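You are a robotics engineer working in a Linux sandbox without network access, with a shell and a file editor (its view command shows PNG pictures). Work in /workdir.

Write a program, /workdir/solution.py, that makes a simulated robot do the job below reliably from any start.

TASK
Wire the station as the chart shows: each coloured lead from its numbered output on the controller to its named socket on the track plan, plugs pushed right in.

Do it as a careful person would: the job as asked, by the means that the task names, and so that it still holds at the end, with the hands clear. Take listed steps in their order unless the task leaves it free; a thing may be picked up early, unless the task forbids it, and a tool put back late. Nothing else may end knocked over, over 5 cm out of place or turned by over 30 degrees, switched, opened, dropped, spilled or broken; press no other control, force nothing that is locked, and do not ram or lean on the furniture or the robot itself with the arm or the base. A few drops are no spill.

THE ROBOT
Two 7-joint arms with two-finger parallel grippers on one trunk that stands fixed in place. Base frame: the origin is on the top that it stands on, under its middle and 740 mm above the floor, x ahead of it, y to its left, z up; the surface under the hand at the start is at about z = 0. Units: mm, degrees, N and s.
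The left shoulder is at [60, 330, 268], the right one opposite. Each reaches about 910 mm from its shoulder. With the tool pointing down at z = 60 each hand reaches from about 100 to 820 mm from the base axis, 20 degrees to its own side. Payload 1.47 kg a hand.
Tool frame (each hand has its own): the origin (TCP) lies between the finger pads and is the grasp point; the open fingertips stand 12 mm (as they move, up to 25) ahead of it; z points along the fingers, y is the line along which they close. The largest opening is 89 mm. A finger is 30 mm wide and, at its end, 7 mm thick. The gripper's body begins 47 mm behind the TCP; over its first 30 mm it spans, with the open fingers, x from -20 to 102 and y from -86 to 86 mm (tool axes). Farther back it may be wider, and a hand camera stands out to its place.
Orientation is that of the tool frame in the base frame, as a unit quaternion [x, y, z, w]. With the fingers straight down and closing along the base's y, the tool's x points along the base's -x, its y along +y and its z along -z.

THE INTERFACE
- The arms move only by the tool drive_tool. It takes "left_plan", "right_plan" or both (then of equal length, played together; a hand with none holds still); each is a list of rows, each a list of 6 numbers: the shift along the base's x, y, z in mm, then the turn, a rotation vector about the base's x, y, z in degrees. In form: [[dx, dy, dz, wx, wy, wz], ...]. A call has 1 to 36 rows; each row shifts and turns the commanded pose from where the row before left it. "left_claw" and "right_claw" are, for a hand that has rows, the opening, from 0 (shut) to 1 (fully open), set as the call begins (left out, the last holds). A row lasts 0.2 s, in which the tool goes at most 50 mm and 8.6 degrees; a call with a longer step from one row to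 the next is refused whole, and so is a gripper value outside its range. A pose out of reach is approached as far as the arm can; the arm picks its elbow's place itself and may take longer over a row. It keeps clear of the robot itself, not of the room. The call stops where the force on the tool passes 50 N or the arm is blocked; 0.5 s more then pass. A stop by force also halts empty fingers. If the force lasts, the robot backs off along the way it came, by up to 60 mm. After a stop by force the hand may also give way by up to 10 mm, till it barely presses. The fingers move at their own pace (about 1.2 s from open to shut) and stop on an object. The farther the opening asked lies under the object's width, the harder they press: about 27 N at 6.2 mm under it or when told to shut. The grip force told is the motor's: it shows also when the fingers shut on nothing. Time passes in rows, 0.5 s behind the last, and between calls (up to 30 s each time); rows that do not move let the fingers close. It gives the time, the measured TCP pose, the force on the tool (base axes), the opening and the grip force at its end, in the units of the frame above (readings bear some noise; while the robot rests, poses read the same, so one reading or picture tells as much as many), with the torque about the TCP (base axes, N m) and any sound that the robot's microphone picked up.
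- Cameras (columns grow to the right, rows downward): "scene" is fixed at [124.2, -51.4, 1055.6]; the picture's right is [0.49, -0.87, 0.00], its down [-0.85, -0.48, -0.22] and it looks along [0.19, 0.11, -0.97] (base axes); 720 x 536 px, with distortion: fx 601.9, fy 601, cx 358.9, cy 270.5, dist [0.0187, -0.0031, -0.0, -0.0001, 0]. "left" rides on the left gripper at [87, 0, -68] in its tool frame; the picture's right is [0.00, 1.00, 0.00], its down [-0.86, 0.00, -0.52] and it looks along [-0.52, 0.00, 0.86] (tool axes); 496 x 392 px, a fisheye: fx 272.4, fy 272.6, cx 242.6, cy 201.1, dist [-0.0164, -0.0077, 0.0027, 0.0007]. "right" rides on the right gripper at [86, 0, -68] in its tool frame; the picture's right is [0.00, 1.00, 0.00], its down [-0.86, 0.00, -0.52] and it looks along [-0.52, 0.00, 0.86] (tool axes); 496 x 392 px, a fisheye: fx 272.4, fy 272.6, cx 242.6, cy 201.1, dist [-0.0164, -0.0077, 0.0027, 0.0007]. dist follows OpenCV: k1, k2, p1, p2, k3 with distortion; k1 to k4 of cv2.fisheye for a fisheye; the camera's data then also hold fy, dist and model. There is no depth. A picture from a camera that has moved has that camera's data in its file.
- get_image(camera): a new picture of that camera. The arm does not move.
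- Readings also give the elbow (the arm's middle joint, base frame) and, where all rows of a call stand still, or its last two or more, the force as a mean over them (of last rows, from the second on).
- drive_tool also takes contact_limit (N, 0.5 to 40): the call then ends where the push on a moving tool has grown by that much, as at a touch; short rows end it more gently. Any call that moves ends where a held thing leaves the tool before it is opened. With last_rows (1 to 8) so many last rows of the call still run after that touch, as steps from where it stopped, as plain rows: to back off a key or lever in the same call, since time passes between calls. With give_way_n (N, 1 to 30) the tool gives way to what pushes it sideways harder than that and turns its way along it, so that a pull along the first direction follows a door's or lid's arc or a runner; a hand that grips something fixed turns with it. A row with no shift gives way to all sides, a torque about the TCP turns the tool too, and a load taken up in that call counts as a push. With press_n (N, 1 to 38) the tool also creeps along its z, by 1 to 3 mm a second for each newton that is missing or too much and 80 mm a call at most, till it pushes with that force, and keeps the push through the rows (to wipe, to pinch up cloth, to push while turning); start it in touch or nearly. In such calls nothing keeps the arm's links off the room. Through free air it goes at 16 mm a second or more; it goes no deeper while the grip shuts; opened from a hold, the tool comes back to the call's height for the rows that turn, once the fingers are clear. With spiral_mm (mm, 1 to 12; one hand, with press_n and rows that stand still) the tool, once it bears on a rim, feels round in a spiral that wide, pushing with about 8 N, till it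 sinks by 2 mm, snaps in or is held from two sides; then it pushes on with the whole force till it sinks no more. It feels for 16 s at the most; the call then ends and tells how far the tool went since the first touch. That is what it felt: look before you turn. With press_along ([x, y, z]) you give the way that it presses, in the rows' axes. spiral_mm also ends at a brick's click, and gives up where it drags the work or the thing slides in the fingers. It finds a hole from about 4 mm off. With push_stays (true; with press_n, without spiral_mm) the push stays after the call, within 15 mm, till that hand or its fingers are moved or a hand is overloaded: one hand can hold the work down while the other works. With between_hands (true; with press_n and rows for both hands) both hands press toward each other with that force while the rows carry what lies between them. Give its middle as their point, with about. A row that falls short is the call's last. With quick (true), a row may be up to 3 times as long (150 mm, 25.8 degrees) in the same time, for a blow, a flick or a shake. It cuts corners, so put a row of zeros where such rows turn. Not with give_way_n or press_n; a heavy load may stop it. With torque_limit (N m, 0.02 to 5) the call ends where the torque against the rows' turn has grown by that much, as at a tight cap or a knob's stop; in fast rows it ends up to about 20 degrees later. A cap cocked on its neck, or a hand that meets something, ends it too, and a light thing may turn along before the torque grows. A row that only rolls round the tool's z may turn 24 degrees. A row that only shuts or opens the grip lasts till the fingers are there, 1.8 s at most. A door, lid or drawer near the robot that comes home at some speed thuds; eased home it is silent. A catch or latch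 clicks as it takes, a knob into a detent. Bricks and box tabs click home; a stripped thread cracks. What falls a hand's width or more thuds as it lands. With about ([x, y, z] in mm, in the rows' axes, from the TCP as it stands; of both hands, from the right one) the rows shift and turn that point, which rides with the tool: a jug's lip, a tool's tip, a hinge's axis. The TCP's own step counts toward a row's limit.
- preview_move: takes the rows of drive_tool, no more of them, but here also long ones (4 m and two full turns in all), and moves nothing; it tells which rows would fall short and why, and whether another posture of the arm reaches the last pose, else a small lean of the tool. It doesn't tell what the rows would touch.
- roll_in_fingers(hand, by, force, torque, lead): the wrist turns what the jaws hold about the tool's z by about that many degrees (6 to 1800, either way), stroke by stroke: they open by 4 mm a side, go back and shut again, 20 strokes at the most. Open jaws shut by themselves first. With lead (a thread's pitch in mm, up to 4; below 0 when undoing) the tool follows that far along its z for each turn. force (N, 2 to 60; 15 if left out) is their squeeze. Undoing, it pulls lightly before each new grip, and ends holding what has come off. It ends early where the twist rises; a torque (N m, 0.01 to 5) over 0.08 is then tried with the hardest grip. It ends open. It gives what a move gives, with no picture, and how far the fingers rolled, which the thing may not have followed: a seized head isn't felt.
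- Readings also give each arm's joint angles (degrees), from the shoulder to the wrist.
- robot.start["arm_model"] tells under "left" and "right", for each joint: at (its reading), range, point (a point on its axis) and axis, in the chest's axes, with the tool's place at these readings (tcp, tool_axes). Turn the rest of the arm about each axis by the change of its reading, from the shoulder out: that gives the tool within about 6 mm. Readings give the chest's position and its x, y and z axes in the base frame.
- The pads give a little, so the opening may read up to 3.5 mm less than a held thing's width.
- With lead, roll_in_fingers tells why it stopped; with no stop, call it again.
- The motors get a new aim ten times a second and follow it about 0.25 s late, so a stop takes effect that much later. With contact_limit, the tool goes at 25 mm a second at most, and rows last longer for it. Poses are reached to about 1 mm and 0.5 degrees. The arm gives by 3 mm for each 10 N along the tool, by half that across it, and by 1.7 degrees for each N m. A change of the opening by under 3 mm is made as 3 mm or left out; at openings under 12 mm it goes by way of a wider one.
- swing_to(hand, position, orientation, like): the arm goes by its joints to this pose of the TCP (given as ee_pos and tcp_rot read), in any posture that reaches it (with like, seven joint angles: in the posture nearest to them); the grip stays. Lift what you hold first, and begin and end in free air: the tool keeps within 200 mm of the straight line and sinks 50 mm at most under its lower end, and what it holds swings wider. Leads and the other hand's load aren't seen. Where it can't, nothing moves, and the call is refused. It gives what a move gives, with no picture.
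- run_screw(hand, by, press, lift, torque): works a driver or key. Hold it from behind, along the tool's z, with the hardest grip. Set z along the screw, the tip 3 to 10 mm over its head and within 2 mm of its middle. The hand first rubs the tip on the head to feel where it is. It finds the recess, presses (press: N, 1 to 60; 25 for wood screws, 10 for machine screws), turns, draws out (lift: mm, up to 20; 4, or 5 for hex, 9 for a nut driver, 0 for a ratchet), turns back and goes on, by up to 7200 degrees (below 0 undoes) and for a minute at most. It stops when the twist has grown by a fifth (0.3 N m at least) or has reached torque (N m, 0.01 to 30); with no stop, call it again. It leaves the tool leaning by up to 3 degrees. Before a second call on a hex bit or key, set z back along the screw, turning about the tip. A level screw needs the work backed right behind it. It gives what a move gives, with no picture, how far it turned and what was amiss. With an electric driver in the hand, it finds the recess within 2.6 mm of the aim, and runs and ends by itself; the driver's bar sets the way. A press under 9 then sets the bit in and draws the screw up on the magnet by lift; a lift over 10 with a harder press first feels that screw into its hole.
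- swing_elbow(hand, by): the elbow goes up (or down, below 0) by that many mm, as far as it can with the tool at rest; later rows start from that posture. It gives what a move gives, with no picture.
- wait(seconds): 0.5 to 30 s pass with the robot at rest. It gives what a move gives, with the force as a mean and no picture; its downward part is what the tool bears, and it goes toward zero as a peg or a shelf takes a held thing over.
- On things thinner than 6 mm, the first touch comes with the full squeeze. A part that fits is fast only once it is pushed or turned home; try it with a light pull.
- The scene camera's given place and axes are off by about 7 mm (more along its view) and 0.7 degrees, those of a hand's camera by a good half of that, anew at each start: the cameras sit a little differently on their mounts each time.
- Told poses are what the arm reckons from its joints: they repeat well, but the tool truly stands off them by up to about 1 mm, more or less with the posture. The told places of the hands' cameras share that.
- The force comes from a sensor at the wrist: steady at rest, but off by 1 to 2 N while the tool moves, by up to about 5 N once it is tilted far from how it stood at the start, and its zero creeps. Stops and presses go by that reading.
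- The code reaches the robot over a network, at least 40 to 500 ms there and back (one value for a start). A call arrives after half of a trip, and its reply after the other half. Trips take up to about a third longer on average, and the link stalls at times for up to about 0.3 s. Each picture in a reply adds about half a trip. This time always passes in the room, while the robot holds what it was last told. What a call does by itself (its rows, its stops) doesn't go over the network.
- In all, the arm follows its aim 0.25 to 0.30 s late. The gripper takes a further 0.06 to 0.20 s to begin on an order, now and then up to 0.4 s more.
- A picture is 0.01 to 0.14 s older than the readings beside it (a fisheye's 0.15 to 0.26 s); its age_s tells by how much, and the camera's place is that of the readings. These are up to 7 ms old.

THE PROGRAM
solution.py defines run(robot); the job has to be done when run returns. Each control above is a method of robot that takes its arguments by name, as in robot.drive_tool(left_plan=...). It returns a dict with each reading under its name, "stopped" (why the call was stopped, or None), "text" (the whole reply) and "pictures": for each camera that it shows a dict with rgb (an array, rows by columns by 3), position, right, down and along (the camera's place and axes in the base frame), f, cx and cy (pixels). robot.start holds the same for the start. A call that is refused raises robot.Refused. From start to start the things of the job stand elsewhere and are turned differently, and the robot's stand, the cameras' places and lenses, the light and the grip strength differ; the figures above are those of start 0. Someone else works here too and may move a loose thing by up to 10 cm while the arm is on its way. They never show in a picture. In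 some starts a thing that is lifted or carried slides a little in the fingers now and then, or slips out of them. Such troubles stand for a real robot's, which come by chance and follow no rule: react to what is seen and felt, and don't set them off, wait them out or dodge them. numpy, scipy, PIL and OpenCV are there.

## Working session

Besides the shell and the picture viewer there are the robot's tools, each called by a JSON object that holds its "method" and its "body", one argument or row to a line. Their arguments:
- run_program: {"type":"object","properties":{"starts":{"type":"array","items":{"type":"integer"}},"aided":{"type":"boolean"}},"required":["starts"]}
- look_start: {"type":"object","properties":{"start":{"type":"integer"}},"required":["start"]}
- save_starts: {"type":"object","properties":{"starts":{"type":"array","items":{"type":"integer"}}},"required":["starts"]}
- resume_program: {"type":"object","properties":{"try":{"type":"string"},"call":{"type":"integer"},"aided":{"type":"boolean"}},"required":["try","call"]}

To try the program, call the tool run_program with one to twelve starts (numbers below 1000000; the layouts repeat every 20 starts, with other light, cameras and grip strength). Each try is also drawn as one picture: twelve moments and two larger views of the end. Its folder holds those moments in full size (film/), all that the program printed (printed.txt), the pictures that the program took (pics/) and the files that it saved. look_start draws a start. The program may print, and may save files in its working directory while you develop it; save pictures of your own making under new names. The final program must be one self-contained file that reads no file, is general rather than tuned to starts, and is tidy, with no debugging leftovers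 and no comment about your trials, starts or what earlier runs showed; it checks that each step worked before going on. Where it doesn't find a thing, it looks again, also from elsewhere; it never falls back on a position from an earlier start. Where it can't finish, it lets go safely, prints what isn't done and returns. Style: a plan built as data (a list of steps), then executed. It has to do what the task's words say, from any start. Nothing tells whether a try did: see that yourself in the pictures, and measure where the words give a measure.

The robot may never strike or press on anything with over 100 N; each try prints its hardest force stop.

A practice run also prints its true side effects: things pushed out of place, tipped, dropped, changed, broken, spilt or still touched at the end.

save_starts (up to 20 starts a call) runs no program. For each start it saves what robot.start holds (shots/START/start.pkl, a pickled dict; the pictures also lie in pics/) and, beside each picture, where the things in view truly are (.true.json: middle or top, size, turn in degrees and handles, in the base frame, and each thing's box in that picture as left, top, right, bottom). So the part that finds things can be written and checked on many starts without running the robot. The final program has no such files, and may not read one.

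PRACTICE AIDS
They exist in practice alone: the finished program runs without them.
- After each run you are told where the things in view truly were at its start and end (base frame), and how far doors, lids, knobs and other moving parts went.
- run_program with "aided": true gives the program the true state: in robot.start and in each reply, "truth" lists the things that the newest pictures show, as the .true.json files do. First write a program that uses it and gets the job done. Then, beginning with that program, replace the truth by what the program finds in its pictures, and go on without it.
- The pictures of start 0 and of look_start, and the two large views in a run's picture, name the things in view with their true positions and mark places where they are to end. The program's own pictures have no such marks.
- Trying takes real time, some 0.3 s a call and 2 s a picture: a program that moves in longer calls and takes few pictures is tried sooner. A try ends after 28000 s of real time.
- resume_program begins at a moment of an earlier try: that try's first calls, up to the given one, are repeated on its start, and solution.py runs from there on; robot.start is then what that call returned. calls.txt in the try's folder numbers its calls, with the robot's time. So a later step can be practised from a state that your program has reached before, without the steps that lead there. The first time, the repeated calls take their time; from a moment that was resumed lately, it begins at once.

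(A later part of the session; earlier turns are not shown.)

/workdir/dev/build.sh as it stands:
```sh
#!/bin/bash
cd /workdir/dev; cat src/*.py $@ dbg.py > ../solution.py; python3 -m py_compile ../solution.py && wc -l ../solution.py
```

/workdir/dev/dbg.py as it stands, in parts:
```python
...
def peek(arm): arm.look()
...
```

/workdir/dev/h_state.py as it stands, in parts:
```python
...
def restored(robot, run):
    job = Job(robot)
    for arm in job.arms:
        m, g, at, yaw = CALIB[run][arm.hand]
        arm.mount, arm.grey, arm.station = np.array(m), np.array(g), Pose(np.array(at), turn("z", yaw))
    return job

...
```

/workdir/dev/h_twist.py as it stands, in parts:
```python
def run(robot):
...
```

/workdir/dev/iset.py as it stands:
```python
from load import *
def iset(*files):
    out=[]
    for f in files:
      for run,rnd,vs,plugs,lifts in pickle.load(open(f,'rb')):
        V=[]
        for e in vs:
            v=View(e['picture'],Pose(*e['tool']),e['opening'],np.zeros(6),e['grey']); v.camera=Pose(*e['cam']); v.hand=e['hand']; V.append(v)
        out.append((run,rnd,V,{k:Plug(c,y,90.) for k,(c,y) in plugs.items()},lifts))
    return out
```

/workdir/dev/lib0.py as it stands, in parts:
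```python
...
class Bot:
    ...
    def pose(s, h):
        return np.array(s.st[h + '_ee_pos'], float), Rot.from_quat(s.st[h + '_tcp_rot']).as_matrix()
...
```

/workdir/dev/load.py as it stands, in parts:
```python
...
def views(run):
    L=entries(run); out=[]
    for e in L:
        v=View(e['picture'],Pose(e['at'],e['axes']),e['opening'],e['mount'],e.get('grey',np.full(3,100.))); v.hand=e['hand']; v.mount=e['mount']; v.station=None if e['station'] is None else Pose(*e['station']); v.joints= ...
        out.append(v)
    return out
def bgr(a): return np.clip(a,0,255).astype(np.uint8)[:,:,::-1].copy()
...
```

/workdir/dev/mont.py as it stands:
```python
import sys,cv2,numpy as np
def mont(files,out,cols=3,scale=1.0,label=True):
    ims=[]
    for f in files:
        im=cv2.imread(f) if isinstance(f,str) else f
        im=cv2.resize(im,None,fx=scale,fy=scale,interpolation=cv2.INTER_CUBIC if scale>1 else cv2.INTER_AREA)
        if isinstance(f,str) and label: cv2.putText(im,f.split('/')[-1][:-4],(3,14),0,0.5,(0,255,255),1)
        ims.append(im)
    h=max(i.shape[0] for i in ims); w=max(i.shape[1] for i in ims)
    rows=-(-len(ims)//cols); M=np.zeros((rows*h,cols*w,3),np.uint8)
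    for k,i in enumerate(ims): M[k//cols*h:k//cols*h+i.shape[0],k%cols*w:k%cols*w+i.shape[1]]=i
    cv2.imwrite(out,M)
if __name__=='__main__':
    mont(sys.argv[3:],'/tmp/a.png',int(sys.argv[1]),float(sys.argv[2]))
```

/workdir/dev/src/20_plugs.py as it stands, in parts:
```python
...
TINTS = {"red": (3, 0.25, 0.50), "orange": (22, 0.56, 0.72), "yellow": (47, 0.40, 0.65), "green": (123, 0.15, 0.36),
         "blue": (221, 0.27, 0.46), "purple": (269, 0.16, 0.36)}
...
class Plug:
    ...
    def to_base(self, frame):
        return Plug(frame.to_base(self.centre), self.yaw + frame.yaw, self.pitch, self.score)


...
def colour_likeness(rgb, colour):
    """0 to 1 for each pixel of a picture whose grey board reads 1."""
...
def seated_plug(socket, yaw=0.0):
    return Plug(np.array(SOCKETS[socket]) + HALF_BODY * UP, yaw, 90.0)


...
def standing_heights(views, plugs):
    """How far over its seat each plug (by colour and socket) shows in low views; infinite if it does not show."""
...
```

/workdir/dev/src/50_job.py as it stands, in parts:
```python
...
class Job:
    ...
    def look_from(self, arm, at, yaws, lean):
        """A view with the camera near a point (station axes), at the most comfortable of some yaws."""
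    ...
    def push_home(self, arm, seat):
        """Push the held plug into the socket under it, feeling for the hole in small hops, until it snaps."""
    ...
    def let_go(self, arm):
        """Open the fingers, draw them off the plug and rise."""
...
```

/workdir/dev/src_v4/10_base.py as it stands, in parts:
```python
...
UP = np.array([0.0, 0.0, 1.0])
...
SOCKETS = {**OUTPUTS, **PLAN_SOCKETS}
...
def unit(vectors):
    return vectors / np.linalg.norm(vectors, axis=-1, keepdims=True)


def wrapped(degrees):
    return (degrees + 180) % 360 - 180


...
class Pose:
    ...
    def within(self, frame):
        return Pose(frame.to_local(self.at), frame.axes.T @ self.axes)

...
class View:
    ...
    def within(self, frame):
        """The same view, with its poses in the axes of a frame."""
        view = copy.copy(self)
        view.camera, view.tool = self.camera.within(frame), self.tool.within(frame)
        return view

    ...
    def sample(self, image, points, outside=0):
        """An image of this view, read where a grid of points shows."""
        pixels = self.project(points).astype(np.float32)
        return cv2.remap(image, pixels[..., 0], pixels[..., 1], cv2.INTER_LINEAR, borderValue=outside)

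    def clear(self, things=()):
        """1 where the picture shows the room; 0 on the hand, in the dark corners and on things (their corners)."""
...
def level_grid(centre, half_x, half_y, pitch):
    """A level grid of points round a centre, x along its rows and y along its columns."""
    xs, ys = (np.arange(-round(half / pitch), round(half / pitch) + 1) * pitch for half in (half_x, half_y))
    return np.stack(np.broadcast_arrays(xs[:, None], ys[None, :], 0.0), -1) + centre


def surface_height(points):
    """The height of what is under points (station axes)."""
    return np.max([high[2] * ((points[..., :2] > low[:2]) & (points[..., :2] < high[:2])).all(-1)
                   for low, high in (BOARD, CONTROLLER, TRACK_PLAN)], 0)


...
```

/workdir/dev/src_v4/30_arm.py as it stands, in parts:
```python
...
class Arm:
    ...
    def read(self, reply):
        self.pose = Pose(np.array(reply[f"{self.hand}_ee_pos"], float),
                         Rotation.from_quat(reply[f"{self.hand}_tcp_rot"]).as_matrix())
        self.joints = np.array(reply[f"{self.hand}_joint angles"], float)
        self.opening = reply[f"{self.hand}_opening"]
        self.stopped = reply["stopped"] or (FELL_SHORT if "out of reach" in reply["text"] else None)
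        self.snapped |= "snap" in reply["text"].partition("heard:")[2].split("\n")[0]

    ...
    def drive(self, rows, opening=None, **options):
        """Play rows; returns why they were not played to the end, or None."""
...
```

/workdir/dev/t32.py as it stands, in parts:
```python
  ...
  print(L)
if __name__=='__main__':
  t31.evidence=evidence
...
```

```bash
cd /workdir/dev; cat t29.py; cat t36.py; cat sm.py; cat load.py | head -60; for r in ../runs/018_start*; do echo $r; grep -E "^==|push 25|push 16" $r/trace.txt | awk '/^==/{printf "\n  %s %s %s:", $2,$3,$4} /push/{printf " [%s %s]", $2,$4}'; echo; done | head -200
```

```text
# python3 t29.py set18.pkl 66:0:EAST 78:0:6 ...
from iset import *
D=iset(sys.argv[1]); ims=[]
for a_ in sys.argv[2:]:
  n,r,s=a_.split(':'); run,rnd,vs,plugs,_=[d for d in D if d[0].endswith('t'+n) and d[1]==int(r)][0]
  p=[p for k,p in plugs.items() if k[1].endswith(s)][0]
  for i,v in enumerate(vs):
        t=v.camera.at-p.centre; a=unit(np.cross(UP,t)); u=unit(np.cross(t,a))
        g=p.centre+np.arange(26,-24,-.25)[:,None,None]*u+np.arange(-17,17,.25)[None,:,None]*a
        im=bgr(v.sample(v.rgb,g)*130)
        cv2.putText(im,'%s e%d d%d'%(n,np.degrees(np.arcsin(unit(t)[2])),np.linalg.norm(t)),(3,12),0,0.45,(0,255,255),1); ims.append(im)
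mont(ims,'/tmp/a.png',8,1)
from load import *
R=[]
for d in sorted(glob.glob(f'/workdir/runs/{sys.argv[1]}')):
    run=d.split('/')[-1]; V=views(run); L=open(d+'/trace.txt').read().split('\n'); H={}
    for l in L:
        if l.startswith('  seated?') and not H: H=eval(l[10:],{'inf':99})
    for i,l in enumerate(L):
        if l.startswith('== '): step=l[3:].split(' ',1)
        if l.startswith('  socket'):
            v=V[int(L[i-1].split('#')[1])]; v=v.within(v.station); place=np.array(SOCKETS[step[1]],float)
            g=level_grid(place+2*UP,22,22,.25)
            like=np.max([colour_likeness(v.rgb,c) for c in TINTS],0)*v.clear()
            m=cv2.morphologyEx(v.sample(like,g),cv2.MORPH_OPEN,np.ones((7,7)))>0.5
            r=np.linalg.norm((g-place)[...,:2],axis=-1); dist=r[m].min() if m.any() else 30
            im=bgr(v.sample(v.rgb,g)*130)[::-1,::-1].copy(); cv2.circle(im,(88,88),34,(255,255,0),1)
            cv2.putText(im,'%s %s %.0f h%s'%(run[-2:],step[1][-4:],dist,H.get(step[1])),(2,12),0,0.45,(0,255,255),1); R.append((dist,im))
R.sort(key=lambda r:r[0]); print(len(R),np.array([r[0] for r in R[:40]]))
mont([r[1] for r in R[:28]],'/tmp/a.png',7,1)
# one line per run: troubles per step
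import sys,glob,re
for f in sorted(glob.glob(f'/workdir/runs/{sys.argv[1]}/trace.txt')):
    s=''; 
    for l in open(f):
        l=l.rstrip()
        if l.startswith('=='): w=l.split(); s+=' '+('P' if w[1]=='press' else w[1][:2])+w[-1][:3]
        elif l.startswith('TROUBLE') and '(holding)' not in l:
            k=[c for t,c in (('no longer','M'),('met something','F'),('did not close','C'),('lost or held','L'),('not go in','N'),('no way to carry','W'),('no hand can','H'),('no loose','S'),('stopped on','B'),('no free way','P'),('viewpoint','V'),('refuses','R')) if t in l]
            s+='!'+(k[0] if k else '['+l[8:50]+']')
        elif l.startswith('INJECT'): s+='<'+l.split()[1]+'>'
        elif l.startswith('  hop') and '(0, 0)' not in l: s+='+'
    print(f.split('/')[-2][9:],s)
import glob,pickle,time,json,re,sys
for _f in sorted(glob.glob('/workdir/dev/src/*.py')): exec(compile(open(_f).read(),_f,'exec'))
from mont import mont
def note(*a): print(*a)
np.set_printoptions(precision=2,suppress=True,linewidth=170)
def entries(run):
    f=open(glob.glob(f'/workdir/runs/{run}/log.pkl')[0],'rb'); L=[]
    while True:
        try: e=pickle.load(f)
        except Exception: return L
        L+=e if isinstance(e,list) else [e]
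def views(run):
    L=entries(run); out=[]
    for e in L:
        v=View(e['picture'],Pose(e['at'],e['axes']),e['opening'],e['mount'],e.get('grey',np.full(3,100.))); v.hand=e['hand']; v.mount=e['mount']; v.station=None if e['station'] is None else Pose(*e['station']); v.joints=e.get('joints')
        out.append(v)
    return out
def bgr(a): return np.clip(a,0,255).astype(np.uint8)[:,:,::-1].copy()
def show(run,idx,cols=4,scale=1.0,crop=None):
    V=views(run); ims=[]
    for i in idx:
        im=bgr(V[i].picture['rgb'])
        if crop: im=im[crop[0]:crop[1],crop[2]:crop[3]].copy()
        cv2.putText(im,'#%d'%i,(3,14),0,0.5,(0,255,255),1); ims.append(im)
    mont(ims,'/tmp/a.png',cols,scale)
def overlay(v,S,k=2):
    im=cv2.resize(bgr(v.picture['rgb']*1.3),None,fx=k,fy=k,interpolation=cv2.INTER_CUBIC)
    def poly(P,c): cv2.polylines(im,[((v.project(S.to_base(P))+0.5)*k*8-4).astype(np.int32)],True,c,1,cv2.LINE_AA,3)
    a=np.linspace(0,6.28,16)
    for p in SOCKETS.values(): poly(np.array(p)+3.3*np.c_[np.cos(a),np.sin(a),0*a],(0,255,255))
    for lo,hi in (CONTROLLER,TRACK_PLAN,BOARD):
        c=np.array([[lo[0],lo[1],hi[2]],[hi[0],lo[1],hi[2]],[hi[0],hi[1],hi[2]],[lo[0],hi[1],hi[2]]])
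        poly(np.vstack([np.linspace(c[i],c[(i+1)%4],30) for i in range(4)]),(255,0,255))
    return im
../runs/018_start60

  green WEST : [16 0.5] [25 -0.0]
  green output 5: [16 2.2] [25 0.3]
  red MAIN : [16 0.0] [25 0.1]
  red output 3: [16 0.2] [25 0.3]
  blue output 1: [16 0.7] [25 0.7]
  blue LOOP : [16 0.4] [25 0.2]
  purple output 7: [16 1.9] [25 1.3]
  purple SIGNAL : [16 0.8] [25 0.8]
  white output 4: [16 1.7] [25 -0.1]
  white EAST : [16 0.4] [25 0.3]
  yellow YARD : [16 0.6] [25 0.3]
  yellow output 2: [16 0.6] [25 0.4]
  orange LAMPS : [16 0.9] [25 0.9]
  orange output 6: [16 0.6] [25 0.3]
../runs/018_start61

  green WEST : [16 0.8] [25 0.5]
  green output 5: [16 5.9] [25 1.3]
  red MAIN : [16 2.0] [25 0.5]
  red output 3: [16 1.1] [25 1.1]
  blue output 1: [16 0.8] [25 0.6]
  blue LOOP : [16 0.9] [25 0.8]
  purple output 7: [16 0.3] [25 0.1]
  purple SIGNAL : [16 0.5] [25 0.5]
  white output 4: [16 0.1] [25 -0.3]
  white EAST : [16 0.5] [25 0.5]
  yellow YARD : [16 -0.1] [25 -0.1]
  yellow output 2: [16 1.5] [25 -0.4]
  orange LAMPS : [16 1.1] [25 0.8]
  orange output 6: [16 0.5] [25 0.5]
../runs/018_start64

  green WEST : [16 9.2] [16 -0.3] [25 -0.4]
  green output 5: [16 0.7] [25 0.5]
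  red MAIN : [16 0.3] [25 0.4]
  red output 3: [16 1.8] [25 0.7]
  blue output 1: [16 0.6] [25 0.5]
  blue LOOP : [16 1.2] [25 0.9]
  purple output 7: [16 1.2] [25 1.2]
  purple SIGNAL : [16 0.7] [25 0.6]
  white output 4: [16 1.6] [25 -0.1]
  white EAST : [16 5.7] [25 1.2]
  yellow YARD : [16 0.4] [25 0.3]
  yellow output 2: [16 1.0] [25 0.8]
  orange LAMPS : [16 1.2] [25 0.9]
  orange output 6: [16 2.1] [25 1.9]
../runs/018_start65

  green WEST : [16 0.7] [25 0.4]
  green output 5: [16 0.4] [25 0.3]
  red MAIN : [16 0.4] [25 0.3]
  red output 3: [16 -0.9] [25 -1.1]
  blue output 1: [16 0.4] [25 0.2]
  blue LOOP : [16 1.2] [25 1.2]
  purple output 7: [16 0.6] [25 0.8]
  purple SIGNAL : [16 1.4] [25 0.7]
  white output 4: [16 0.4] [25 0.4]
  white EAST : [16 2.0] [25 0.5]
  yellow YARD : [16 1.9] [25 0.3]
  yellow output 2: [16 -0.3] [25 -0.1]
  orange LAMPS : [16 0.8] [25 0.7]
  orange output 6: [16 1.4] [25 1.3]
../runs/018_start66

  green WEST : [16 0.4] [25 0.1]
  green output 5: [16 -0.4] [25 -0.3]
  red MAIN : [16 10.7] [16 1.4] [25 1.3]
  red output 3: [16 1.5] [25 -4.4]
  blue output 1: [16 0.6] [25 0.4]
  blue LOOP : [16 -0.2] [25 -0.5]
  purple output 7: [16 0.6] [25 0.5]
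  purple SIGNAL : [16 1.0] [25 0.8]
  white output 4: [16 -0.4] [25 -0.6]
  white EAST : [16 0.5] [25 0.3]
  yellow YARD : [16 0.0] [25 0.0]
  yellow output 2: [16 0.6] [25 0.7]
  orange LAMPS : [16 1.5] [25 1.2]
  orange output 6: [16 1.0] [25 1.1]
  press white EAST: [25 7.5]
  white EAST :
  white EAST :
  white EAST :
  white EAST :
  white EAST :
  white EAST :
  white EAST :
  white EAST :
  white EAST :
  white EAST :
  white EAST :
  white EAST :
  white EAST :
  white EAST :
  white EAST :
  white EAST :
  white EAST :
  white EAST :
../runs/018_start68

  red MAIN : [16 0.9] [25 0.7]
  red output 3: [16 0.5] [25 0.5]
  green WEST : [16 -0.1] [25 -0.5]
  green output 5: [16 1.3] [25 -0.6]
  blue output 1: [16 0.9] [25 0.9]
  blue LOOP : [16 0.3] [25 0.2]
  purple output 7: [16 0.7] [25 0.6]
  purple SIGNAL : [16 0.2] [25 0.1]
  white output 4: [16 -0.4] [25 -0.4]
  white EAST : [16 -1.0] [25 -1.1]
  yellow YARD : [16 0.5] [25 0.4]
  yellow output 2: [16 0.8] [25 0.9]
  orange LAMPS : [16 1.6] [25 1.6]
  orange output 6: [16 2.1] [25 2.2]
../runs/018_start69

  red MAIN : [16 0.8] [25 -0.7]
  red output 3: [16 1.8] [25 1.8]
  green WEST : [16 1.0] [25 -4.0]
  green output 5: [16 0.4] [25 0.5]
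  blue output 1: [16 0.8] [25 0.5]
  blue LOOP : [16 1.4] [25 1.3]
  purple output 7: [16 1.2] [25 0.0]
  purple SIGNAL : [16 0.7] [25 0.2]
  white output 4: [16 0.4] [25 0.3]
  white EAST : [16 4.9] [25 0.5]
  yellow YARD : [16 0.8] [25 0.8]
  yellow output 2: [16 0.2] [25 0.1]
  orange LAMPS : [16 1.0] [25 0.5]
  orange output 6: [16 1.4] [25 0.4]
../runs/018_start70

  red MAIN : [16 -0.4] [25 -1.4]
  red output 3: [16 2.0] [25 0.5]
  green WEST : [16 0.2] [25 -0.1]
  green output 5: [16 0.7] [25 0.5]
  blue output 1: [16 -0.3] [25 -0.1]
  blue LOOP : [16 -0.6] [25 -0.6]
  purple output 7: [16 1.5] [25 1.5]
  purple SIGNAL : [16 2.6] [25 1.0]
  white output 4: [16 0.1] [25 0.1]
  white EAST : [16 -1.2] [25 -1.2]
  yellow YARD : [16 0.0] [25 0.1]
  yellow output 2: [16 0.5] [25 0.4]
  orange LAMPS : [16 1.0] [25 0.8]
  orange output 6: [16 1.3] [25 -0.3]
  press orange output: [25 0.9]
../runs/018_start72

  green WEST : [16 -0.2] [25 -0.4]
  green output 5: [16 1.1] [25 1.2]
  red MAIN : [16 1.6] [25 -0.4]
  red output 3: [16 -1.1] [25 -1.0]
  blue output 1: [16 -0.3] [25 -0.4]
  blue LOOP : [16 1.0] [25 0.9]
  purple output 7: [16 1.4] [25 1.3]
  purple SIGNAL : [16 2.3] [25 1.6]
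  white output 4: [16 2.0] [25 0.2]
  white EAST : [16 9.8] [16 1.1] [25 1.1]
  yellow YARD : [16 -0.5] [25 -0.5]
  yellow output 2: [16 -0.8] [25 -0.7]
  orange LAMPS : [16 2.1] [25 2.0]
  orange output 6: [16 3.6] [25 1.1]
  press white output: [25 1.6]
../runs/018_start75

  green WEST : [16 -0.6] [25 -1.9]
  green output 5: [16 0.3] [25 0.2]
  red MAIN : [16 0.9] [25 0.9]
  red output 3: [16 1.6] [25 1.3]
  blue output 1: [16 0.6] [25 0.4]
  blue LOOP : [16 0.6] [25 0.6]
  purple output 7: [16 1.2] [25 1.0]
  purple SIGNAL : [16 1.6] [25 1.4]
  white output 4: [16 1.5] [25 -0.2]
  white EAST : [16 -0.7] [25 -0.7]
  yellow YARD : [16 1.0] [25 1.0]
  yellow output 2: [16 1.0] [25 0.7]
  orange LAMPS : [16 -0.4] [25 -0.7]
  orange output 6: [16 0.2] [25 0.2]
../runs/018_start76

  green WEST : [16 1.9] [25 0.5]
  green output 5: [16 0.5] [25 0.3]
  red MAIN : [16 2.5] [25 0.8]
  red output 3: [16 0.5] [25 0.5]
  blue output 1: [16 3.1] [25 0.3]
  blue LOOP : [16 1.5] [25 1.5]
  purple output 7: [16 -0.1] [25 -0.1]
  purple SIGNAL : [16 1.2] [25 1.2]
  white output 4: [16 -0.2] [25 -0.0]
  white EAST : [16 2.8] [25 1.2]
  yellow YARD : [16 9.9] [16 9.3] [16 1.8] [25 0.6]
  yellow output 2: [16 0.6] [25 0.8]
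  orange LAMPS : [16 1.1] [25 0.9]
  orange output 6: [16 1.6] [25 1.1]
../runs/018_start78

  red MAIN : [16 1.3] [25 0.2]
```

```bash
cd /workdir/dev; cat > t39.py <<'EOF'
from load import *
# close-ups of a socket in given looks
def closeups(run, idx, socket, half=17, up=26, down=-24):
    V=views(run); ims=[]
    for i in idx:
        v=V[i]; v=v.within(v.station); p=seated_plug(socket)
        t=v.camera.at-p.centre; a=unit(np.cross(UP,t)); u=unit(np.cross(t,a))
        g=p.centre+np.arange(up,down,-.2)[:,None,None]*u+np.arange(-half,half,.2)[None,:,None]*a
        im=bgr(v.sample(v.rgb,g)*130)
        cv2.putText(im,'%s #%d e%d d%d'%(run[-11:],i,np.degrees(np.arcsin(unit(t)[2])),np.linalg.norm(t)),(3,12),0,0.45,(0,255,255),1); ims.append(im)
    return ims
if __name__=='__main__':
    ims=closeups('020_start78',[7,8,6],'output 6',30,35,-35)
    V=views('020_start78')
    for i in (7,8):
        v=V[i].within(V[i].station)
        print(standing_heights([v],{(c,s):seated_plug(s,y) for c,s,y in (('orange','output 6',-15),('purple','output 7',-15),('green','output 5',-30),('white','output 4',-15),('red','output 3',30))}))
    mont(ims,'/tmp/a.png',3,1)
EOF
python3 t39.py
```

```text
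  fits {'output 6': '0.29', 'output 7': '0.70', 'output 5': '0.24', 'output 4': '0.22', 'output 3': '0.21'}
{('orange', 'output 6'): np.float64(1.0), ('purple', 'output 7'): np.float64(-0.5), ('green', 'output 5'): np.float64(9.0), ('white', 'output 4'): np.float64(0.0), ('red', 'output 3'): np.float64(0.0)}
  fits {'output 6': '0.40', 'output 7': '0.00', 'output 5': '0.62', 'output 4': '0.40', 'output 3': '0.60'}
{('orange', 'output 6'): np.float64(2.0), ('purple', 'output 7'): inf, ('green', 'output 5'): np.float64(2.5), ('white', 'output 4'): np.float64(1.0), ('red', 'output 3'): np.float64(-1.0)}
```

View /tmp/a.png

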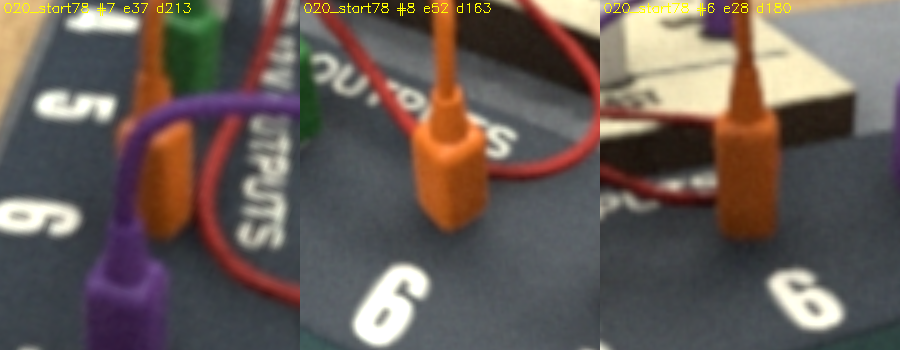

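```bash
cd /workdir/dev; cat > t40.py <<'EOF'
from t39 import *
ims=closeups('020_start78',[0,1,2,3,4,5],'output 6',25,25,-35)
L=open('/workdir/runs/018_start78/trace.txt').read().split('\n')
i=[k for k,l in enumerate(L) if l.startswith('== orange output')][0]
idx=[int(l.split('#')[1]) for l in L[i:] if 'look #' in l]
print(idx[:8]); print('\n'.join(l[:150] for l in L[i:i+70] if 'swing' not in l))
ims+=closeups('018_start78',idx[4:6],'output 6',25,25,-35)
mont(ims,'/tmp/a.png',4,1)
EOF
python3 t40.py
```

```text
[97, 98, 99, 100, 101, 102, 103, 104]
== orange output 6
   .506 l look #97
   .509 l look #98
  plug? orange 2 [ 87.9 302.1  18.8] yaw 312.5 pitch -21.1  0.85 0.58
   .512 l look #99
   .515 l look #100
  plug? orange 2 [ 86.7 303.9  17.4] yaw 312.6 pitch -4.5  0.96 0.75
r 0.31 s42 k0 | r 0.73 s30 k-10 | r 0.77 s35 k0 | l 1.30 s30 k-10
   .521 t974 r n=3  at 381.4 247.6 95.7 err -0.1 -0.7 -0.3/0.3 F 0.3 -0.1 0.5 op 44.7 J [54, 43, -8, 87, 65, 60, -118] 
   .523 r look #101
  close look [0.8 0.4 0. ] 1.1 0.87
   .524 t977 r n=1  at 383.1 248.9 86.1 err 0.5 0.0 0.1/0.2 F -0.1 -0.1 0.3 op 22.1 J [53, 45, -7, 86, 64, 61, -119] 
   .525 t979 r n=4 {'contact_limit': 5} at 382.9 249.2 54.8 err 0.3 0.3 -0.2/0.3 F -0.1 -0.4 0.8 op 22.1 J [53, 48, -6, 85, 65, 59, -122] 
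   .526 t982 r n=10 {'contact_limit': 3.5} at 382.6 249.4 40.3 err 0.0 0.5 2.3/0.2 F 0.2 -0.3 1.2 op 22.1 J [52, 50, -6, 84, 66, 58, -123] stopped in 
  down to [ 0.   0.5 -0.7] touched 0.3
   .527 t984 r n=1  at 382.5 249.4 40.4 err -0.1 0.0 0.1/0.0 F 0.1 -0.1 0.7 op 12.0 J [52, 50, -6, 84, 66, 58, -123] 
   .529 r look #102
  carry yaw -20 cost 0.16 best -20
   .530 t1006 r n=34 {'contact_limit': 15} at 226.2 -106.3 155.4 err -0.6 0.4 0.4/0.2 F -0.4 0.1 0.0 op 12.0 J [81, -27, 2, 161, -44, 66, -50] 
   .532 r look #103
  socket None
   .533 t1010 r n=9 {'contact_limit': 8} at 226.1 -107.2 95.2 err -0.7 -0.5 -0.1/0.2 F -0.5 -0.3 0.2 op 12.0 J [78, -16, 2, 163, -51, 56, -40] 
   .534 t1012 r n=2  at 226.5 -106.4 95.2 err -1.0 -0.2 -0.3/0.2 F -0.7 -0.3 -0.1 op 12.0 J [78, -15, 2, 163, -52, 56, -40] 
  hop (0, 0)
   .535 t1014 r n=27 {'contact_limit': 3.5} at 226.7 -106.2 89.8 err -0.8 0.0 31.5/0.2 F -0.2 -0.4 1.3 op 12.0 J [78, -14, 2, 163, -52, 55, -39] stopp
    push 3.5 short 9.5 [-0.3  0.4] 
   .536 t1015 r n=23 {'contact_limit': 9} at 226.9 -106.0 86.1 err 0.2 0.2 27.8/0.4 F -0.3 -0.5 1.2 op 12.0 J [78, -13, 3, 162, -53, 55, -38] stopped 
    push 9 short 5.8 [-0.2  0.7] 
   .537 t1018 r n=21 {'contact_limit': 16} at 226.8 -106.0 83.7 err -0.1 0.0 25.4/0.3 F -0.2 -1.5 3.5 op 12.0 J [78, -12, 3, 162, -54, 54, -37] stoppe
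    push 16 short 3.4 [-0.3  0.7] SNAP
   .538 t1020 r n=19 {'contact_limit': 25} at 225.6 -105.1 81.8 err -1.2 0.9 23.5/0.5 F -3.4 -1.8 6.8 op 12.0 J [77, -11, 4, 162, -54, 54, -36] stoppe
    push 25 short 1.5 [-1.7  1.1] SNAP
   .539 t1022 r n=1  at 225.6 -105.2 81.8 err 0.0 -0.1 0.0/0.2 F -0.7 -0.3 0.1 op 23.1 J [77, -12, 4, 162, -54, 54, -36] 
   .540 t1024 r n=5 {'contact_limit': 6} at 200.9 -96.8 109.7 err 0.6 -1.4 -1.5/0.9 F -0.5 -0.2 0.0 op 23.1 J [81, -17, 6, 161, -45, 60, -41] 
   .541 t1027 r n=5 {'contact_limit': 6} at 201.0 -96.7 153.1 err 0.7 -1.3 -1.9/1.0 F -0.3 0.0 0.0 op 23.1 J [82, -25, 7, 159, -40, 67, -48] 
   .543 r look #104
   .551 l look #105
   .554 l look #106
   .558 l look #107
   .562 l look #108
   .569 r look #109
   .572 r look #110
```

View /tmp/a.png

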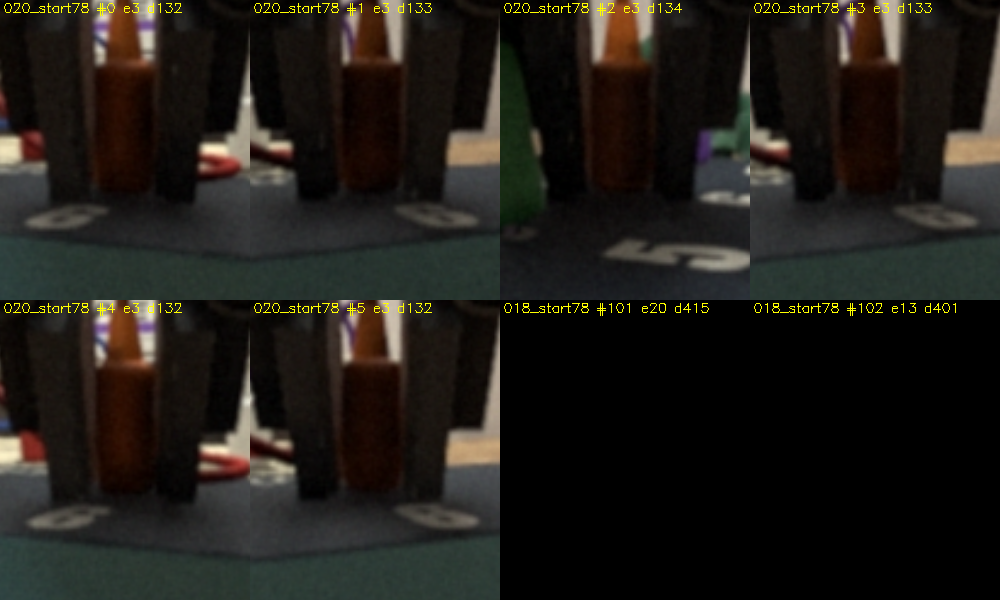

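```bash
cd /workdir/dev; cat > h_twist.py <<'EOF'
def run(robot):
    job = restored(robot, '018_start78'); job.doubt = (0,)
    arm = job.arms[1]
    st = arm.pose.stance
    seat = np.r_[226.8, -106.6, 80.3, st[3:]]
    job.push_home(arm, seat)
    peek(arm)
    place = arm.station.to_base(SOCKETS['output 6'])
    for a in (15, -30, 15):
        n = abs(a) // 5
        arm.drive([np.r_[0, 0, 0, 0, 0, a / n]] * n, press_n=15, press_along=[0, 0, -1], about=((place - arm.pose.at) * [1, 1, 0]).tolist())
        arm.aim = arm.pose
        peek(arm)
    job.let_go(arm)
    for x, y, yaw in ((20, -250, 65), (-90, -130, 35)):
        job.look_from(arm, (x, y, 190), [yaw], -30)
EOF
./build.sh h_state.py h_twist.py
```

```text
1493 ../solution.py
```

{"method": "resume_program", "body": {
  "try": "018_start78",
  "call": 544
}}

```text
start 78: the program ran to its end; ended at 1047 s after 30 calls; force stops 0; side effects: none; picture: runs/021_start78/film.png
truly, at the start (base frame, mm): red lead middle [340.0, -244.0, 14.0]; red plug middle [231.0, -217.0, 18.0], turned 85.0 degrees; red plug middle [228.0, -250.0, 18.0], turned 85.0 degrees; blue lead middle [383.0, 232.0, 14.0]; blue plug middle [275.0, 258.0, 18.0], turned 85.0 degrees; blue plug middle [272.0, 225.0, 18.0], turned 85.0 degrees; yellow lead middle [327.0, -384.0, 14.0]; yellow plug middle [219.0, -357.0, 18.0], turned 85.0 degrees; yellow plug middle [216.0, -389.0, 18.0], turned 85.0 degrees; green lead middle [377.0, 165.0, 14.0]; green plug middle [269.0, 191.0, 18.0], turned 85.0 degrees; green plug middle [266.0, 158.0, 18.0], turned 85.0 degrees; white lead middle [389.0, 298.0, 14.0]; white plug middle [281.0, 325.0, 18.0], turned 85.0 degrees; white plug middle [278.0, 292.0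, 18.0], turned 85.0 degrees; purple lead middle [333.0, -314.0, 14.0]
truly, at the end (base frame, mm): red lead middle [294.0, -68.0, 70.0]; red plug middle [367.0, -40.0, 52.0], turned 8.0 degrees; red plug middle [258.0, 12.0, 61.0], turned 114.0 degrees; blue lead middle [370.0, 29.0, 69.0]; blue plug middle [407.0, -39.0, 52.0], turned -21.0 degrees; blue plug middle [266.0, 95.0, 61.0], turned 84.0 degrees; yellow lead middle [321.0, -72.0, 106.0]; yellow plug middle [427.0, -131.0, 51.0], turned 9.0 degrees; yellow plug middle [262.0, 53.0, 61.0], turned 100.0 degrees; green lead middle [331.0, 6.0, 68.0]; green plug middle [251.0, -72.0, 61.0], turned -35.0 degrees; green plug middle [375.0, 44.0, 52.0], turned 39.0 degrees; white lead middle [349.0, -55.0, 84.0]; white plug middle [359.0, -125.0, 52.0], turned 9.0 degrees; white plug middle [255.0, -30.0, 61.0], turned 70.0 degrees; purple lead middle [340.0, -119.0, 80.0]
cpu 1 t 1047 calls 30
```

```bash
cd /workdir/dev; cut -c1-170 ../runs/021_start78/trace.txt; cat > t40.py <<'EOF'
from t39 import *
run=sys.argv[1]
ims=closeups(run,list(map(int,sys.argv[2].split(','))),sys.argv[3] if len(sys.argv)>3 else 'output 6',22,22,-28)
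ims=[np.uint8(255*(im/255.)**0.6) for im in ims]
mont(ims,'/tmp/a.png',4,1)
EOF
python3 t40.py 021_start78 0,1,2,3,4,5,6
```

```text
   .1 t1009 r n=9 {'contact_limit': 8} at 226.6 -106.4 94.6 err -0.2 0.2 -0.7/0.1 F -0.4 -0.1 0.3 op 12.0 J [78, -15, 2, 163, -52, 56, -40] 
   .2 t1010 r n=2  at 226.7 -106.7 95.2 err -0.3 0.1 -0.8/0.1 F -0.4 -0.1 -0.1 op 12.0 J [78, -15, 2, 163, -52, 56, -40] 
  hop (0, 0)
   .3 t1012 r n=28 {'contact_limit': 3.5} at 226.9 -106.3 90.7 err -0.1 0.5 32.4/0.1 F -0.8 -0.1 0.4 op 12.0 J [78, -14, 2, 163, -52, 55, -39] stopped in row 5 (right han
    push 3.5 short 10.4 [-0.   0.3] 
   .4 t1014 r n=24 {'contact_limit': 9} at 226.7 -106.1 86.7 err -0.2 0.2 28.4/0.4 F -0.1 0.2 0.5 op 12.0 J [78, -13, 3, 163, -53, 55, -38] stopped in row 7 (right hand):
    push 9 short 6.4 [-0.3  0.4] 
   .5 t1016 r n=21 {'contact_limit': 16} at 226.3 -106.1 82.5 err -0.4 0.0 24.2/0.3 F -2.8 -1.1 3.0 op 12.0 J [77, -12, 3, 163, -54, 54, -37] stopped in row 9 (right hand
    push 16 short 2.2 [-0.6  0.3] SNAP
   .6 t1019 r n=18 {'contact_limit': 25} at 225.1 -105.4 79.2 err -1.2 0.7 20.9/0.4 F -4.3 -2.0 6.5 op 12.0 J [77, -11, 4, 162, -54, 54, -36] stopped in row 11 (right han
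    push 25 short -1.1 [-2.   0.5] SNAP
   .8 r look #0
   .9 t1022 r n=3 {'press_n': 15, 'about': [21.99884264793627, -8.728293258826284, -0.0]} at 223.9 -111.4 77.7 err -1.2 -6.0 -1.5/0.2 F -4.9 -2.3 13.3 op 12.0 J [76, -20,
   .11 r look #1
   .12 t1025 r n=6 {'press_n': 15, 'about': [23.398842647936277, -2.9282932588262724, -0.0]} at 228.0 -100.2 77.7 err 4.1 11.2 0.0/0.3 F -6.8 -2.6 16.6 op 12.0 J [75, -3,
      text: right joints allow a turn about the tool's z of: [200.0, -140.0]
   .14 r look #2
   .15 t1028 r n=3 {'press_n': 15, 'about': [19.398842647936277, -14.128293258826275, -0.0]} at 225.6 -105.7 77.6 err -2.4 -5.5 -0.1/0.5 F -6.4 -1.5 12.4 op 12.0 J [75, -
   .17 r look #3
   .18 t1031 r n=1  at 225.3 -105.7 77.9 err -0.3 0.0 0.3/0.2 F -0.5 0.1 0.0 op 22.9 J [75, -11, 5, 162, -54, 53, -36] 
   .19 t1034 r n=5 {'contact_limit': 6} at 202.0 -97.6 102.3 err 1.5 -1.3 -5.0/0.2 F -0.4 -0.3 0.0 op 22.9 J [79, -16, 8, 161, -46, 58, -40] 
   .20 t1036 r n=6 {'contact_limit': 6} at 201.7 -97.7 150.0 err 1.2 -1.4 -5.0/0.1 F -0.8 -0.4 0.1 op 22.9 J [80, -25, 8, 160, -40, 66, -48] 
   .22 r look #4
   .23 t1039 r swing at 346.1 -11.4 209.3 J [49, -23, -3, 156, -94, 14, -64] off 1.1 
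   .24 t1041 r swing at 307.0 -187.2 174.6 J [19, -22, -16, 152, -147, -36, -80] off 0.9 
   .26 r look #5
   .27 t1044 r swing at 278.7 -125.8 209.1 J [4, -34, 15, 153, -139, -38, -55] off 0.7 
   .28 t1046 r swing at 248.7 -97.6 174.4 J [-9, -46, 44, 154, -131, -39, -29] off 0.6 
   .30 r look #6
```

View /tmp/a.png

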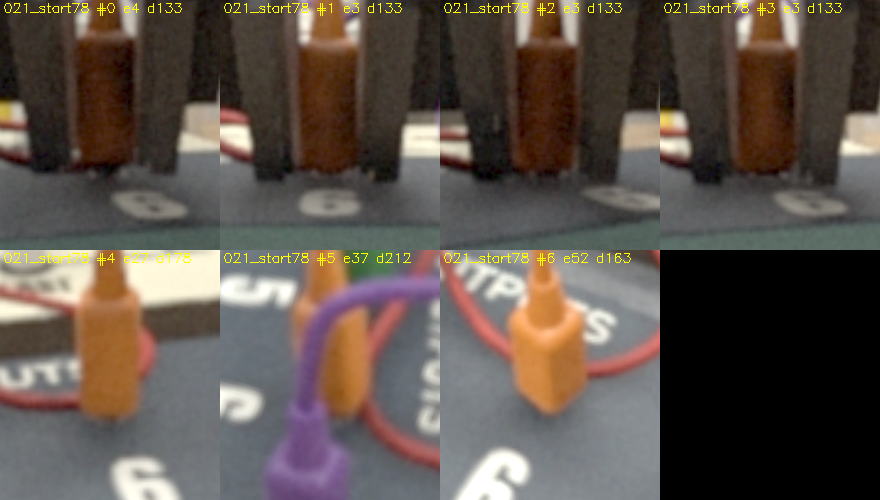

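```bash
cd /workdir/dev; ls ../runs | tr '\n' ' '; cat > t41.py <<'EOF'
from load import *
def note(*a): pass
for d in sorted(glob.glob(f'/workdir/runs/{sys.argv[1]}')):
    run=d.split('/')[-1]
    try: V=views(run); L=open(d+'/trace.txt').read().split('\n')
    except Exception as e: continue
    Y={}; near=[]; side={}; order=[]
    for i,l in enumerate(L):
        if l.startswith('== ') and 'press' not in l:
            step=l[3:].strip().split(' ',1)
            if step[0] not in order: order.append(step[0])
        if l.startswith('  plug?') and 'step' in dir() and l.split()[1]==step[0] and order and step[0] not in side:
            side[step[0]]=float(l.split('[')[1].split()[1])
        if l.startswith('  carry yaw'): Y[tuple(step)]=float(l.split()[2]); 
        if l.startswith('  socket'):
            v=V[int(L[i-1].split('#')[1])]; v=v.within(v.station); place=np.array(SOCKETS[step[1]],float)
            g=level_grid(place+2*UP,24,24,.5); r=np.linalg.norm((g-place)[...,:2],axis=-1)
            for c in TINTS:
                if c==step[0]: continue
                m=cv2.morphologyEx(v.sample(np.float32(colour_likeness(v.rgb,c)*v.clear()),g),cv2.MORPH_OPEN,np.ones((4,4)))>0.5
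                if m.any() and r[m].min()<20: near.append('%s@%s:%.0f'%(c[:2],step[1].replace('output ','o'),r[m].min()))
    sy=V[-1].station.yaw
    print(run[2:3],run[9:],''.join(c[0] for c in order),'red@%4.0f'%side.get('red',0),' '.join('%s%4.0f'%(k[1].replace('output ','o')[:2],wrapped(y-sy)) for k,y in Y.items() if k[0]=='red'),'|',' '.join(near))
    del step
EOF
python3 t41.py '01[5678]*'
```

```text
002_start9 003_start0 004_start0 005_start1 005_start14 005_start17 005_start18 005_start3 005_start4 005_start6 005_start7 006_start0 007_start0 008_start0 009_start0 010_start0 011_start0 011_start17 011_start7 012_start0 013_start7 014_start0 015_start17 016_start20 016_start21 016_start23 016_start24 016_start26 016_start27 016_start28 016_start33 016_start34 016_start37 016_start38 016_start39 017_start42 017_start43 017_start47 017_start51 017_start53 017_start54 017_start57 017_start59 018_start60 018_start61 018_start64 018_start65 018_start66 018_start68 018_start69 018_start70 018_start72 018_start75 018_start76 018_start78 019_start78 020_start78 021_start78 5 17  red@   0  | Traceback (most recent call last):
  File "/workdir/dev/t41.py", line 24, in <module>
    del step
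        ^^^^
NameError: name 'step' is not defined. Did you mean: 'Step'?
```

```bash
cd /workdir/dev; sed -i 's/^    del step/    step=["",""]/' t41.py; python3 t41.py '01[678]*'
```

```text
6 20 rgbpwyo red@-188 MA -75 o3  30 | gr@LAMPS:5 bl@LAMPS:11 re@o6:0
6 21 grbpwyo red@-188 MA -74 o3  30 | pu@YARD:5 gr@LAMPS:12 bl@LAMPS:18
6 23 rgbpwy red@-221 MA  14 o3  59 | gr@o1:4 re@LOOP:7 re@o4:13 re@EAST:0
6 24 grbpwyo red@-188 MA -74 o3  30 | gr@LAMPS:4 bl@LAMPS:6 re@o6:8
6 26 grbpwyo red@-222 MA -15 o3  45 | gr@o1:0 re@LOOP:5 pu@EAST:13 pu@YARD:1 gr@o2:2 gr@LAMPS:16 bl@LAMPS:5
6 27 grbpwyo red@-188 MA  77 o3  77 | gr@LOOP:12 re@EAST:1 gr@EAST:7 pu@EAST:1 pu@YARD:0 re@o2:0
6 28 rgbpwyo red@-221 MA  15 o3  45 | gr@o1:2 re@LOOP:4 bl@LAMPS:4
6 33 rgbpwyo red@-222 MA   0 o3  45 | pu@YARD:0 gr@LAMPS:0 bl@LAMPS:3
6 34 rgbpwyo red@-221 MA  -0 o3  48 | re@SIGNAL:0 re@YARD:0 gr@LAMPS:1 bl@LAMPS:17 gr@o6:0
6 37 rgbpwyo red@-183 MA  60 o3  30 | gr@o1:9 gr@o2:10 gr@LAMPS:16 bl@LAMPS:16
6 38 rgbpwyo red@-188 MA -15 o3  45 | re@EAST:16 pu@EAST:15 gr@LAMPS:3 bl@LAMPS:0
6 39 rgbpwyo red@-188 MA -75 o3  45 | pu@YARD:0 gr@LAMPS:6 bl@LAMPS:16 re@o6:0
7 42 grbpwyo red@-222 MA  -0 o3  30 | re@EAST:10
7 43 grbpwyo red@-189 MA  60 | gr@o1:6 re@LOOP:4 re@EAST:0 gr@o2:15 bl@LAMPS:1
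7 47 grbpwyo red@-188 MA  75 o3  90 | gr@o3:14 gr@o1:6 pu@EAST:8 gr@o2:5 gr@LAMPS:13 ye@o6:9 pu@o6:17
7 51 grbpwyo red@-222 MA -14 o3  16 | pu@EAST:4
7 53 rgbpwyo red@-188 MA   0 o3  45 | re@EAST:11
7 54 rgbpwyo red@-221 MA   0 o3  45 | 
7 57 grbpwyo red@-221 MA -15 o3  15 | gr@o1:0 re@EAST:14
7 59 rgbpwyo red@-188 MA  -0 o3 -15 | pu@EAST:20 pu@o6:5
8 60 grbpwyo red@-188 MA -15 o3  30 | 
8 61 grbpwyo red@-221 MA -15 o3  15 | re@EAST:2 pu@EAST:7
8 64 grbpwyo red@-221 MA -15 o3  14 | 
8 65 grbpwyo red@-188 MA -15 o3 -15 | pu@EAST:8
8 66 grbpwyo red@-189 MA  75 o3  30 | re@EAST:6 gr@LAMPS:0
8 68 rgbpwyo red@-222 MA  -0 o3  45 | re@EAST:0 pu@EAST:2
8 69 rgbpwyo red@-222 MA   0 o3  45 | 
8 70 rgbpwyo red@-188 MA -75 o3  30 | re@o6:1
8 72 grbpwyo red@-188 MA -15 o3 -15 | pu@EAST:16
8 75 grbpwyo red@-188 MA -15 o3  15 | pu@EAST:6
8 76 grbpwyo red@-188 MA -15 o3  15 | 
8 78 rgbpwyo red@-188 MA -75 o3  30 | re@o6:3
```

```bash
cd /workdir/runs; ls 018_start78 018_start78/film; ls 018_start78/pics | head -5; ls 018_start78/pics | grep -c . ; ls 018_start78/pics | grep scene | head; python3 -c "
from PIL import Image; import glob
for f in sorted(glob.glob('018_start78/film/*'))[-4:]: print(f, Image.open(f).size)"; cat ../dev/mont.py; cat ../dev/iset.py; cat ../dev/mkset.py
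```

```text
018_start78:
calls.txt
film
film.png
log.pkl
pics
printed.txt
solution.py
trace.txt

018_start78/film:
00_0s.png
01_42s.png
02_80s.png
03_132s.png
04_196s.png
05_283s.png
06_366s.png
07_518s.png
08_718s.png
09_886s.png
10_1037s.png
11_1158s.png
000_left.json
000_left.png
000_right.json
000_right.png
000_scene.json
252
000_scene.json
000_scene.png
018_start78/film/08_718s.png (640, 400)
018_start78/film/09_886s.png (640, 400)
018_start78/film/10_1037s.png (640, 400)
018_start78/film/11_1158s.png (640, 400)
import sys,cv2,numpy as np
def mont(files,out,cols=3,scale=1.0,label=True):
    ims=[]
    for f in files:
        im=cv2.imread(f) if isinstance(f,str) else f
        im=cv2.resize(im,None,fx=scale,fy=scale,interpolation=cv2.INTER_CUBIC if scale>1 else cv2.INTER_AREA)
        if isinstance(f,str) and label: cv2.putText(im,f.split('/')[-1][:-4],(3,14),0,0.5,(0,255,255),1)
        ims.append(im)
    h=max(i.shape[0] for i in ims); w=max(i.shape[1] for i in ims)
    rows=-(-len(ims)//cols); M=np.zeros((rows*h,cols*w,3),np.uint8)
    for k,i in enumerate(ims): M[k//cols*h:k//cols*h+i.shape[0],k%cols*w:k%cols*w+i.shape[1]]=i
    cv2.imwrite(out,M)
if __name__=='__main__':
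    mont(sys.argv[3:],'/tmp/a.png',int(sys.argv[1]),float(sys.argv[2]))
from load import *
def iset(*files):
    out=[]
    for f in files:
      for run,rnd,vs,plugs,lifts in pickle.load(open(f,'rb')):
        V=[]
        for e in vs:
            v=View(e['picture'],Pose(*e['tool']),e['opening'],np.zeros(6),e['grey']); v.camera=Pose(*e['cam']); v.hand=e['hand']; V.append(v)
        out.append((run,rnd,V,{k:Plug(c,y,90.) for k,(c,y) in plugs.items()},lifts))
    return out
# python3 mkset.py 'RUNS*' out.pkl : inspection views and plugs
from load import *
out=[]
for d in sorted(glob.glob(f'/workdir/runs/{sys.argv[1]}')):
    run=d.split('/')[-1]; V=views(run); looks=[]; yaws={}; rnd=0; lifts={}
    for l in open(d+'/trace.txt').read().split('\n'):
        if l.startswith('== '): key=tuple(l[3:].split(' ',1))
        if l.startswith('  carry'): yaw=float(l.split()[2])
        if 'push 2' in l and 'SNAP' in l and key[0]!='press': yaws[key]=yaw
        if l.startswith('INJECT lift'): lifts[key]=float(l.split()[2])
        if 'look #' in l: looks.append(int(l.split('#')[1]))
        if l.startswith('  seated?'):
            h=eval(l[10:],{'inf':99}); vs=[V[i].within(V[i].station) for i in looks[-8:]]
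            out.append((run,rnd,[dict(picture=v.picture,cam=(v.camera.at,v.camera.axes),tool=(v.tool.at,v.tool.axes),opening=v.opening,grey=v.grey,hand=v.hand) for v in vs],{k:(seated_plug(k[1]).centre,y-V[-1].station.yaw) for k,y in yaws.items() if k[1] in h},lifts if rnd==0 else {})); rnd+=1
pickle.dump(out,open(sys.argv[2],'wb'))
```

```bash
cd /workdir/dev; cat > t42.py <<'EOF'
# 3D vote of cords from the low views; top view, brightness = low
from iset import *
D=[d for d in iset(*sys.argv[1].split(',')) if d[1]==0]; ims=[]
COL=dict(red=(0,0,255),green=(0,200,0),blue=(255,80,0),purple=(200,0,200),yellow=(0,220,220),orange=(0,128,255),white=(255,255,255))
g=level_grid(np.array([85,0,0.]),125,190,1.0); S=surface_height(g)
for run,rnd,vs,plugs,_ in D:
    im=np.zeros(g.shape[:2]+(3,),np.uint8); im[S>20]=50
    for c in sys.argv[2].split(','):
        Ls=[cv2.dilate(np.float32(colour_likeness(v.rgb,c)*v.clear()),np.ones((2,2))) for v in vs]
        best=np.zeros(S.shape); hz=np.zeros(S.shape)
        for z in np.arange(14,150,1.5):
            P=g+z*UP; sc=sum(v.sample(L,P) for v,L in zip(vs,Ls))*(z>S)
            hz=np.where(sc>best,z-S,hz); best=np.maximum(best,sc)
        m=best>4.3
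        im[m]=(np.array(COL[c])*0.45).astype(np.uint8); im[m&(hz<7)]=COL[c]
    for s in SOCKETS.values(): cv2.circle(im,(int(s[1]+190),int(s[0]+40)),7,(160,160,160),1)
    im=im[::-1,::-1].copy()
    y={k[1]:p.yaw for k,p in plugs.items() if k[0]==sys.argv[2].split(',')[0]}
    cv2.putText(im,run[-2:]+' '+' '.join('%s%d'%(k[-4:],wrapped(v).round()) for k,v in sorted(y.items())),(3,12),0,0.45,(0,255,255),1); ims.append(im)
mont(ims,'/tmp/a.png',4,1)
EOF
time python3 t42.py set17.pkl,set18.pkl red,green,purple,blue
```

```text
real	2m51.259s
user	2m49.229s
sys	0m0.885s
```

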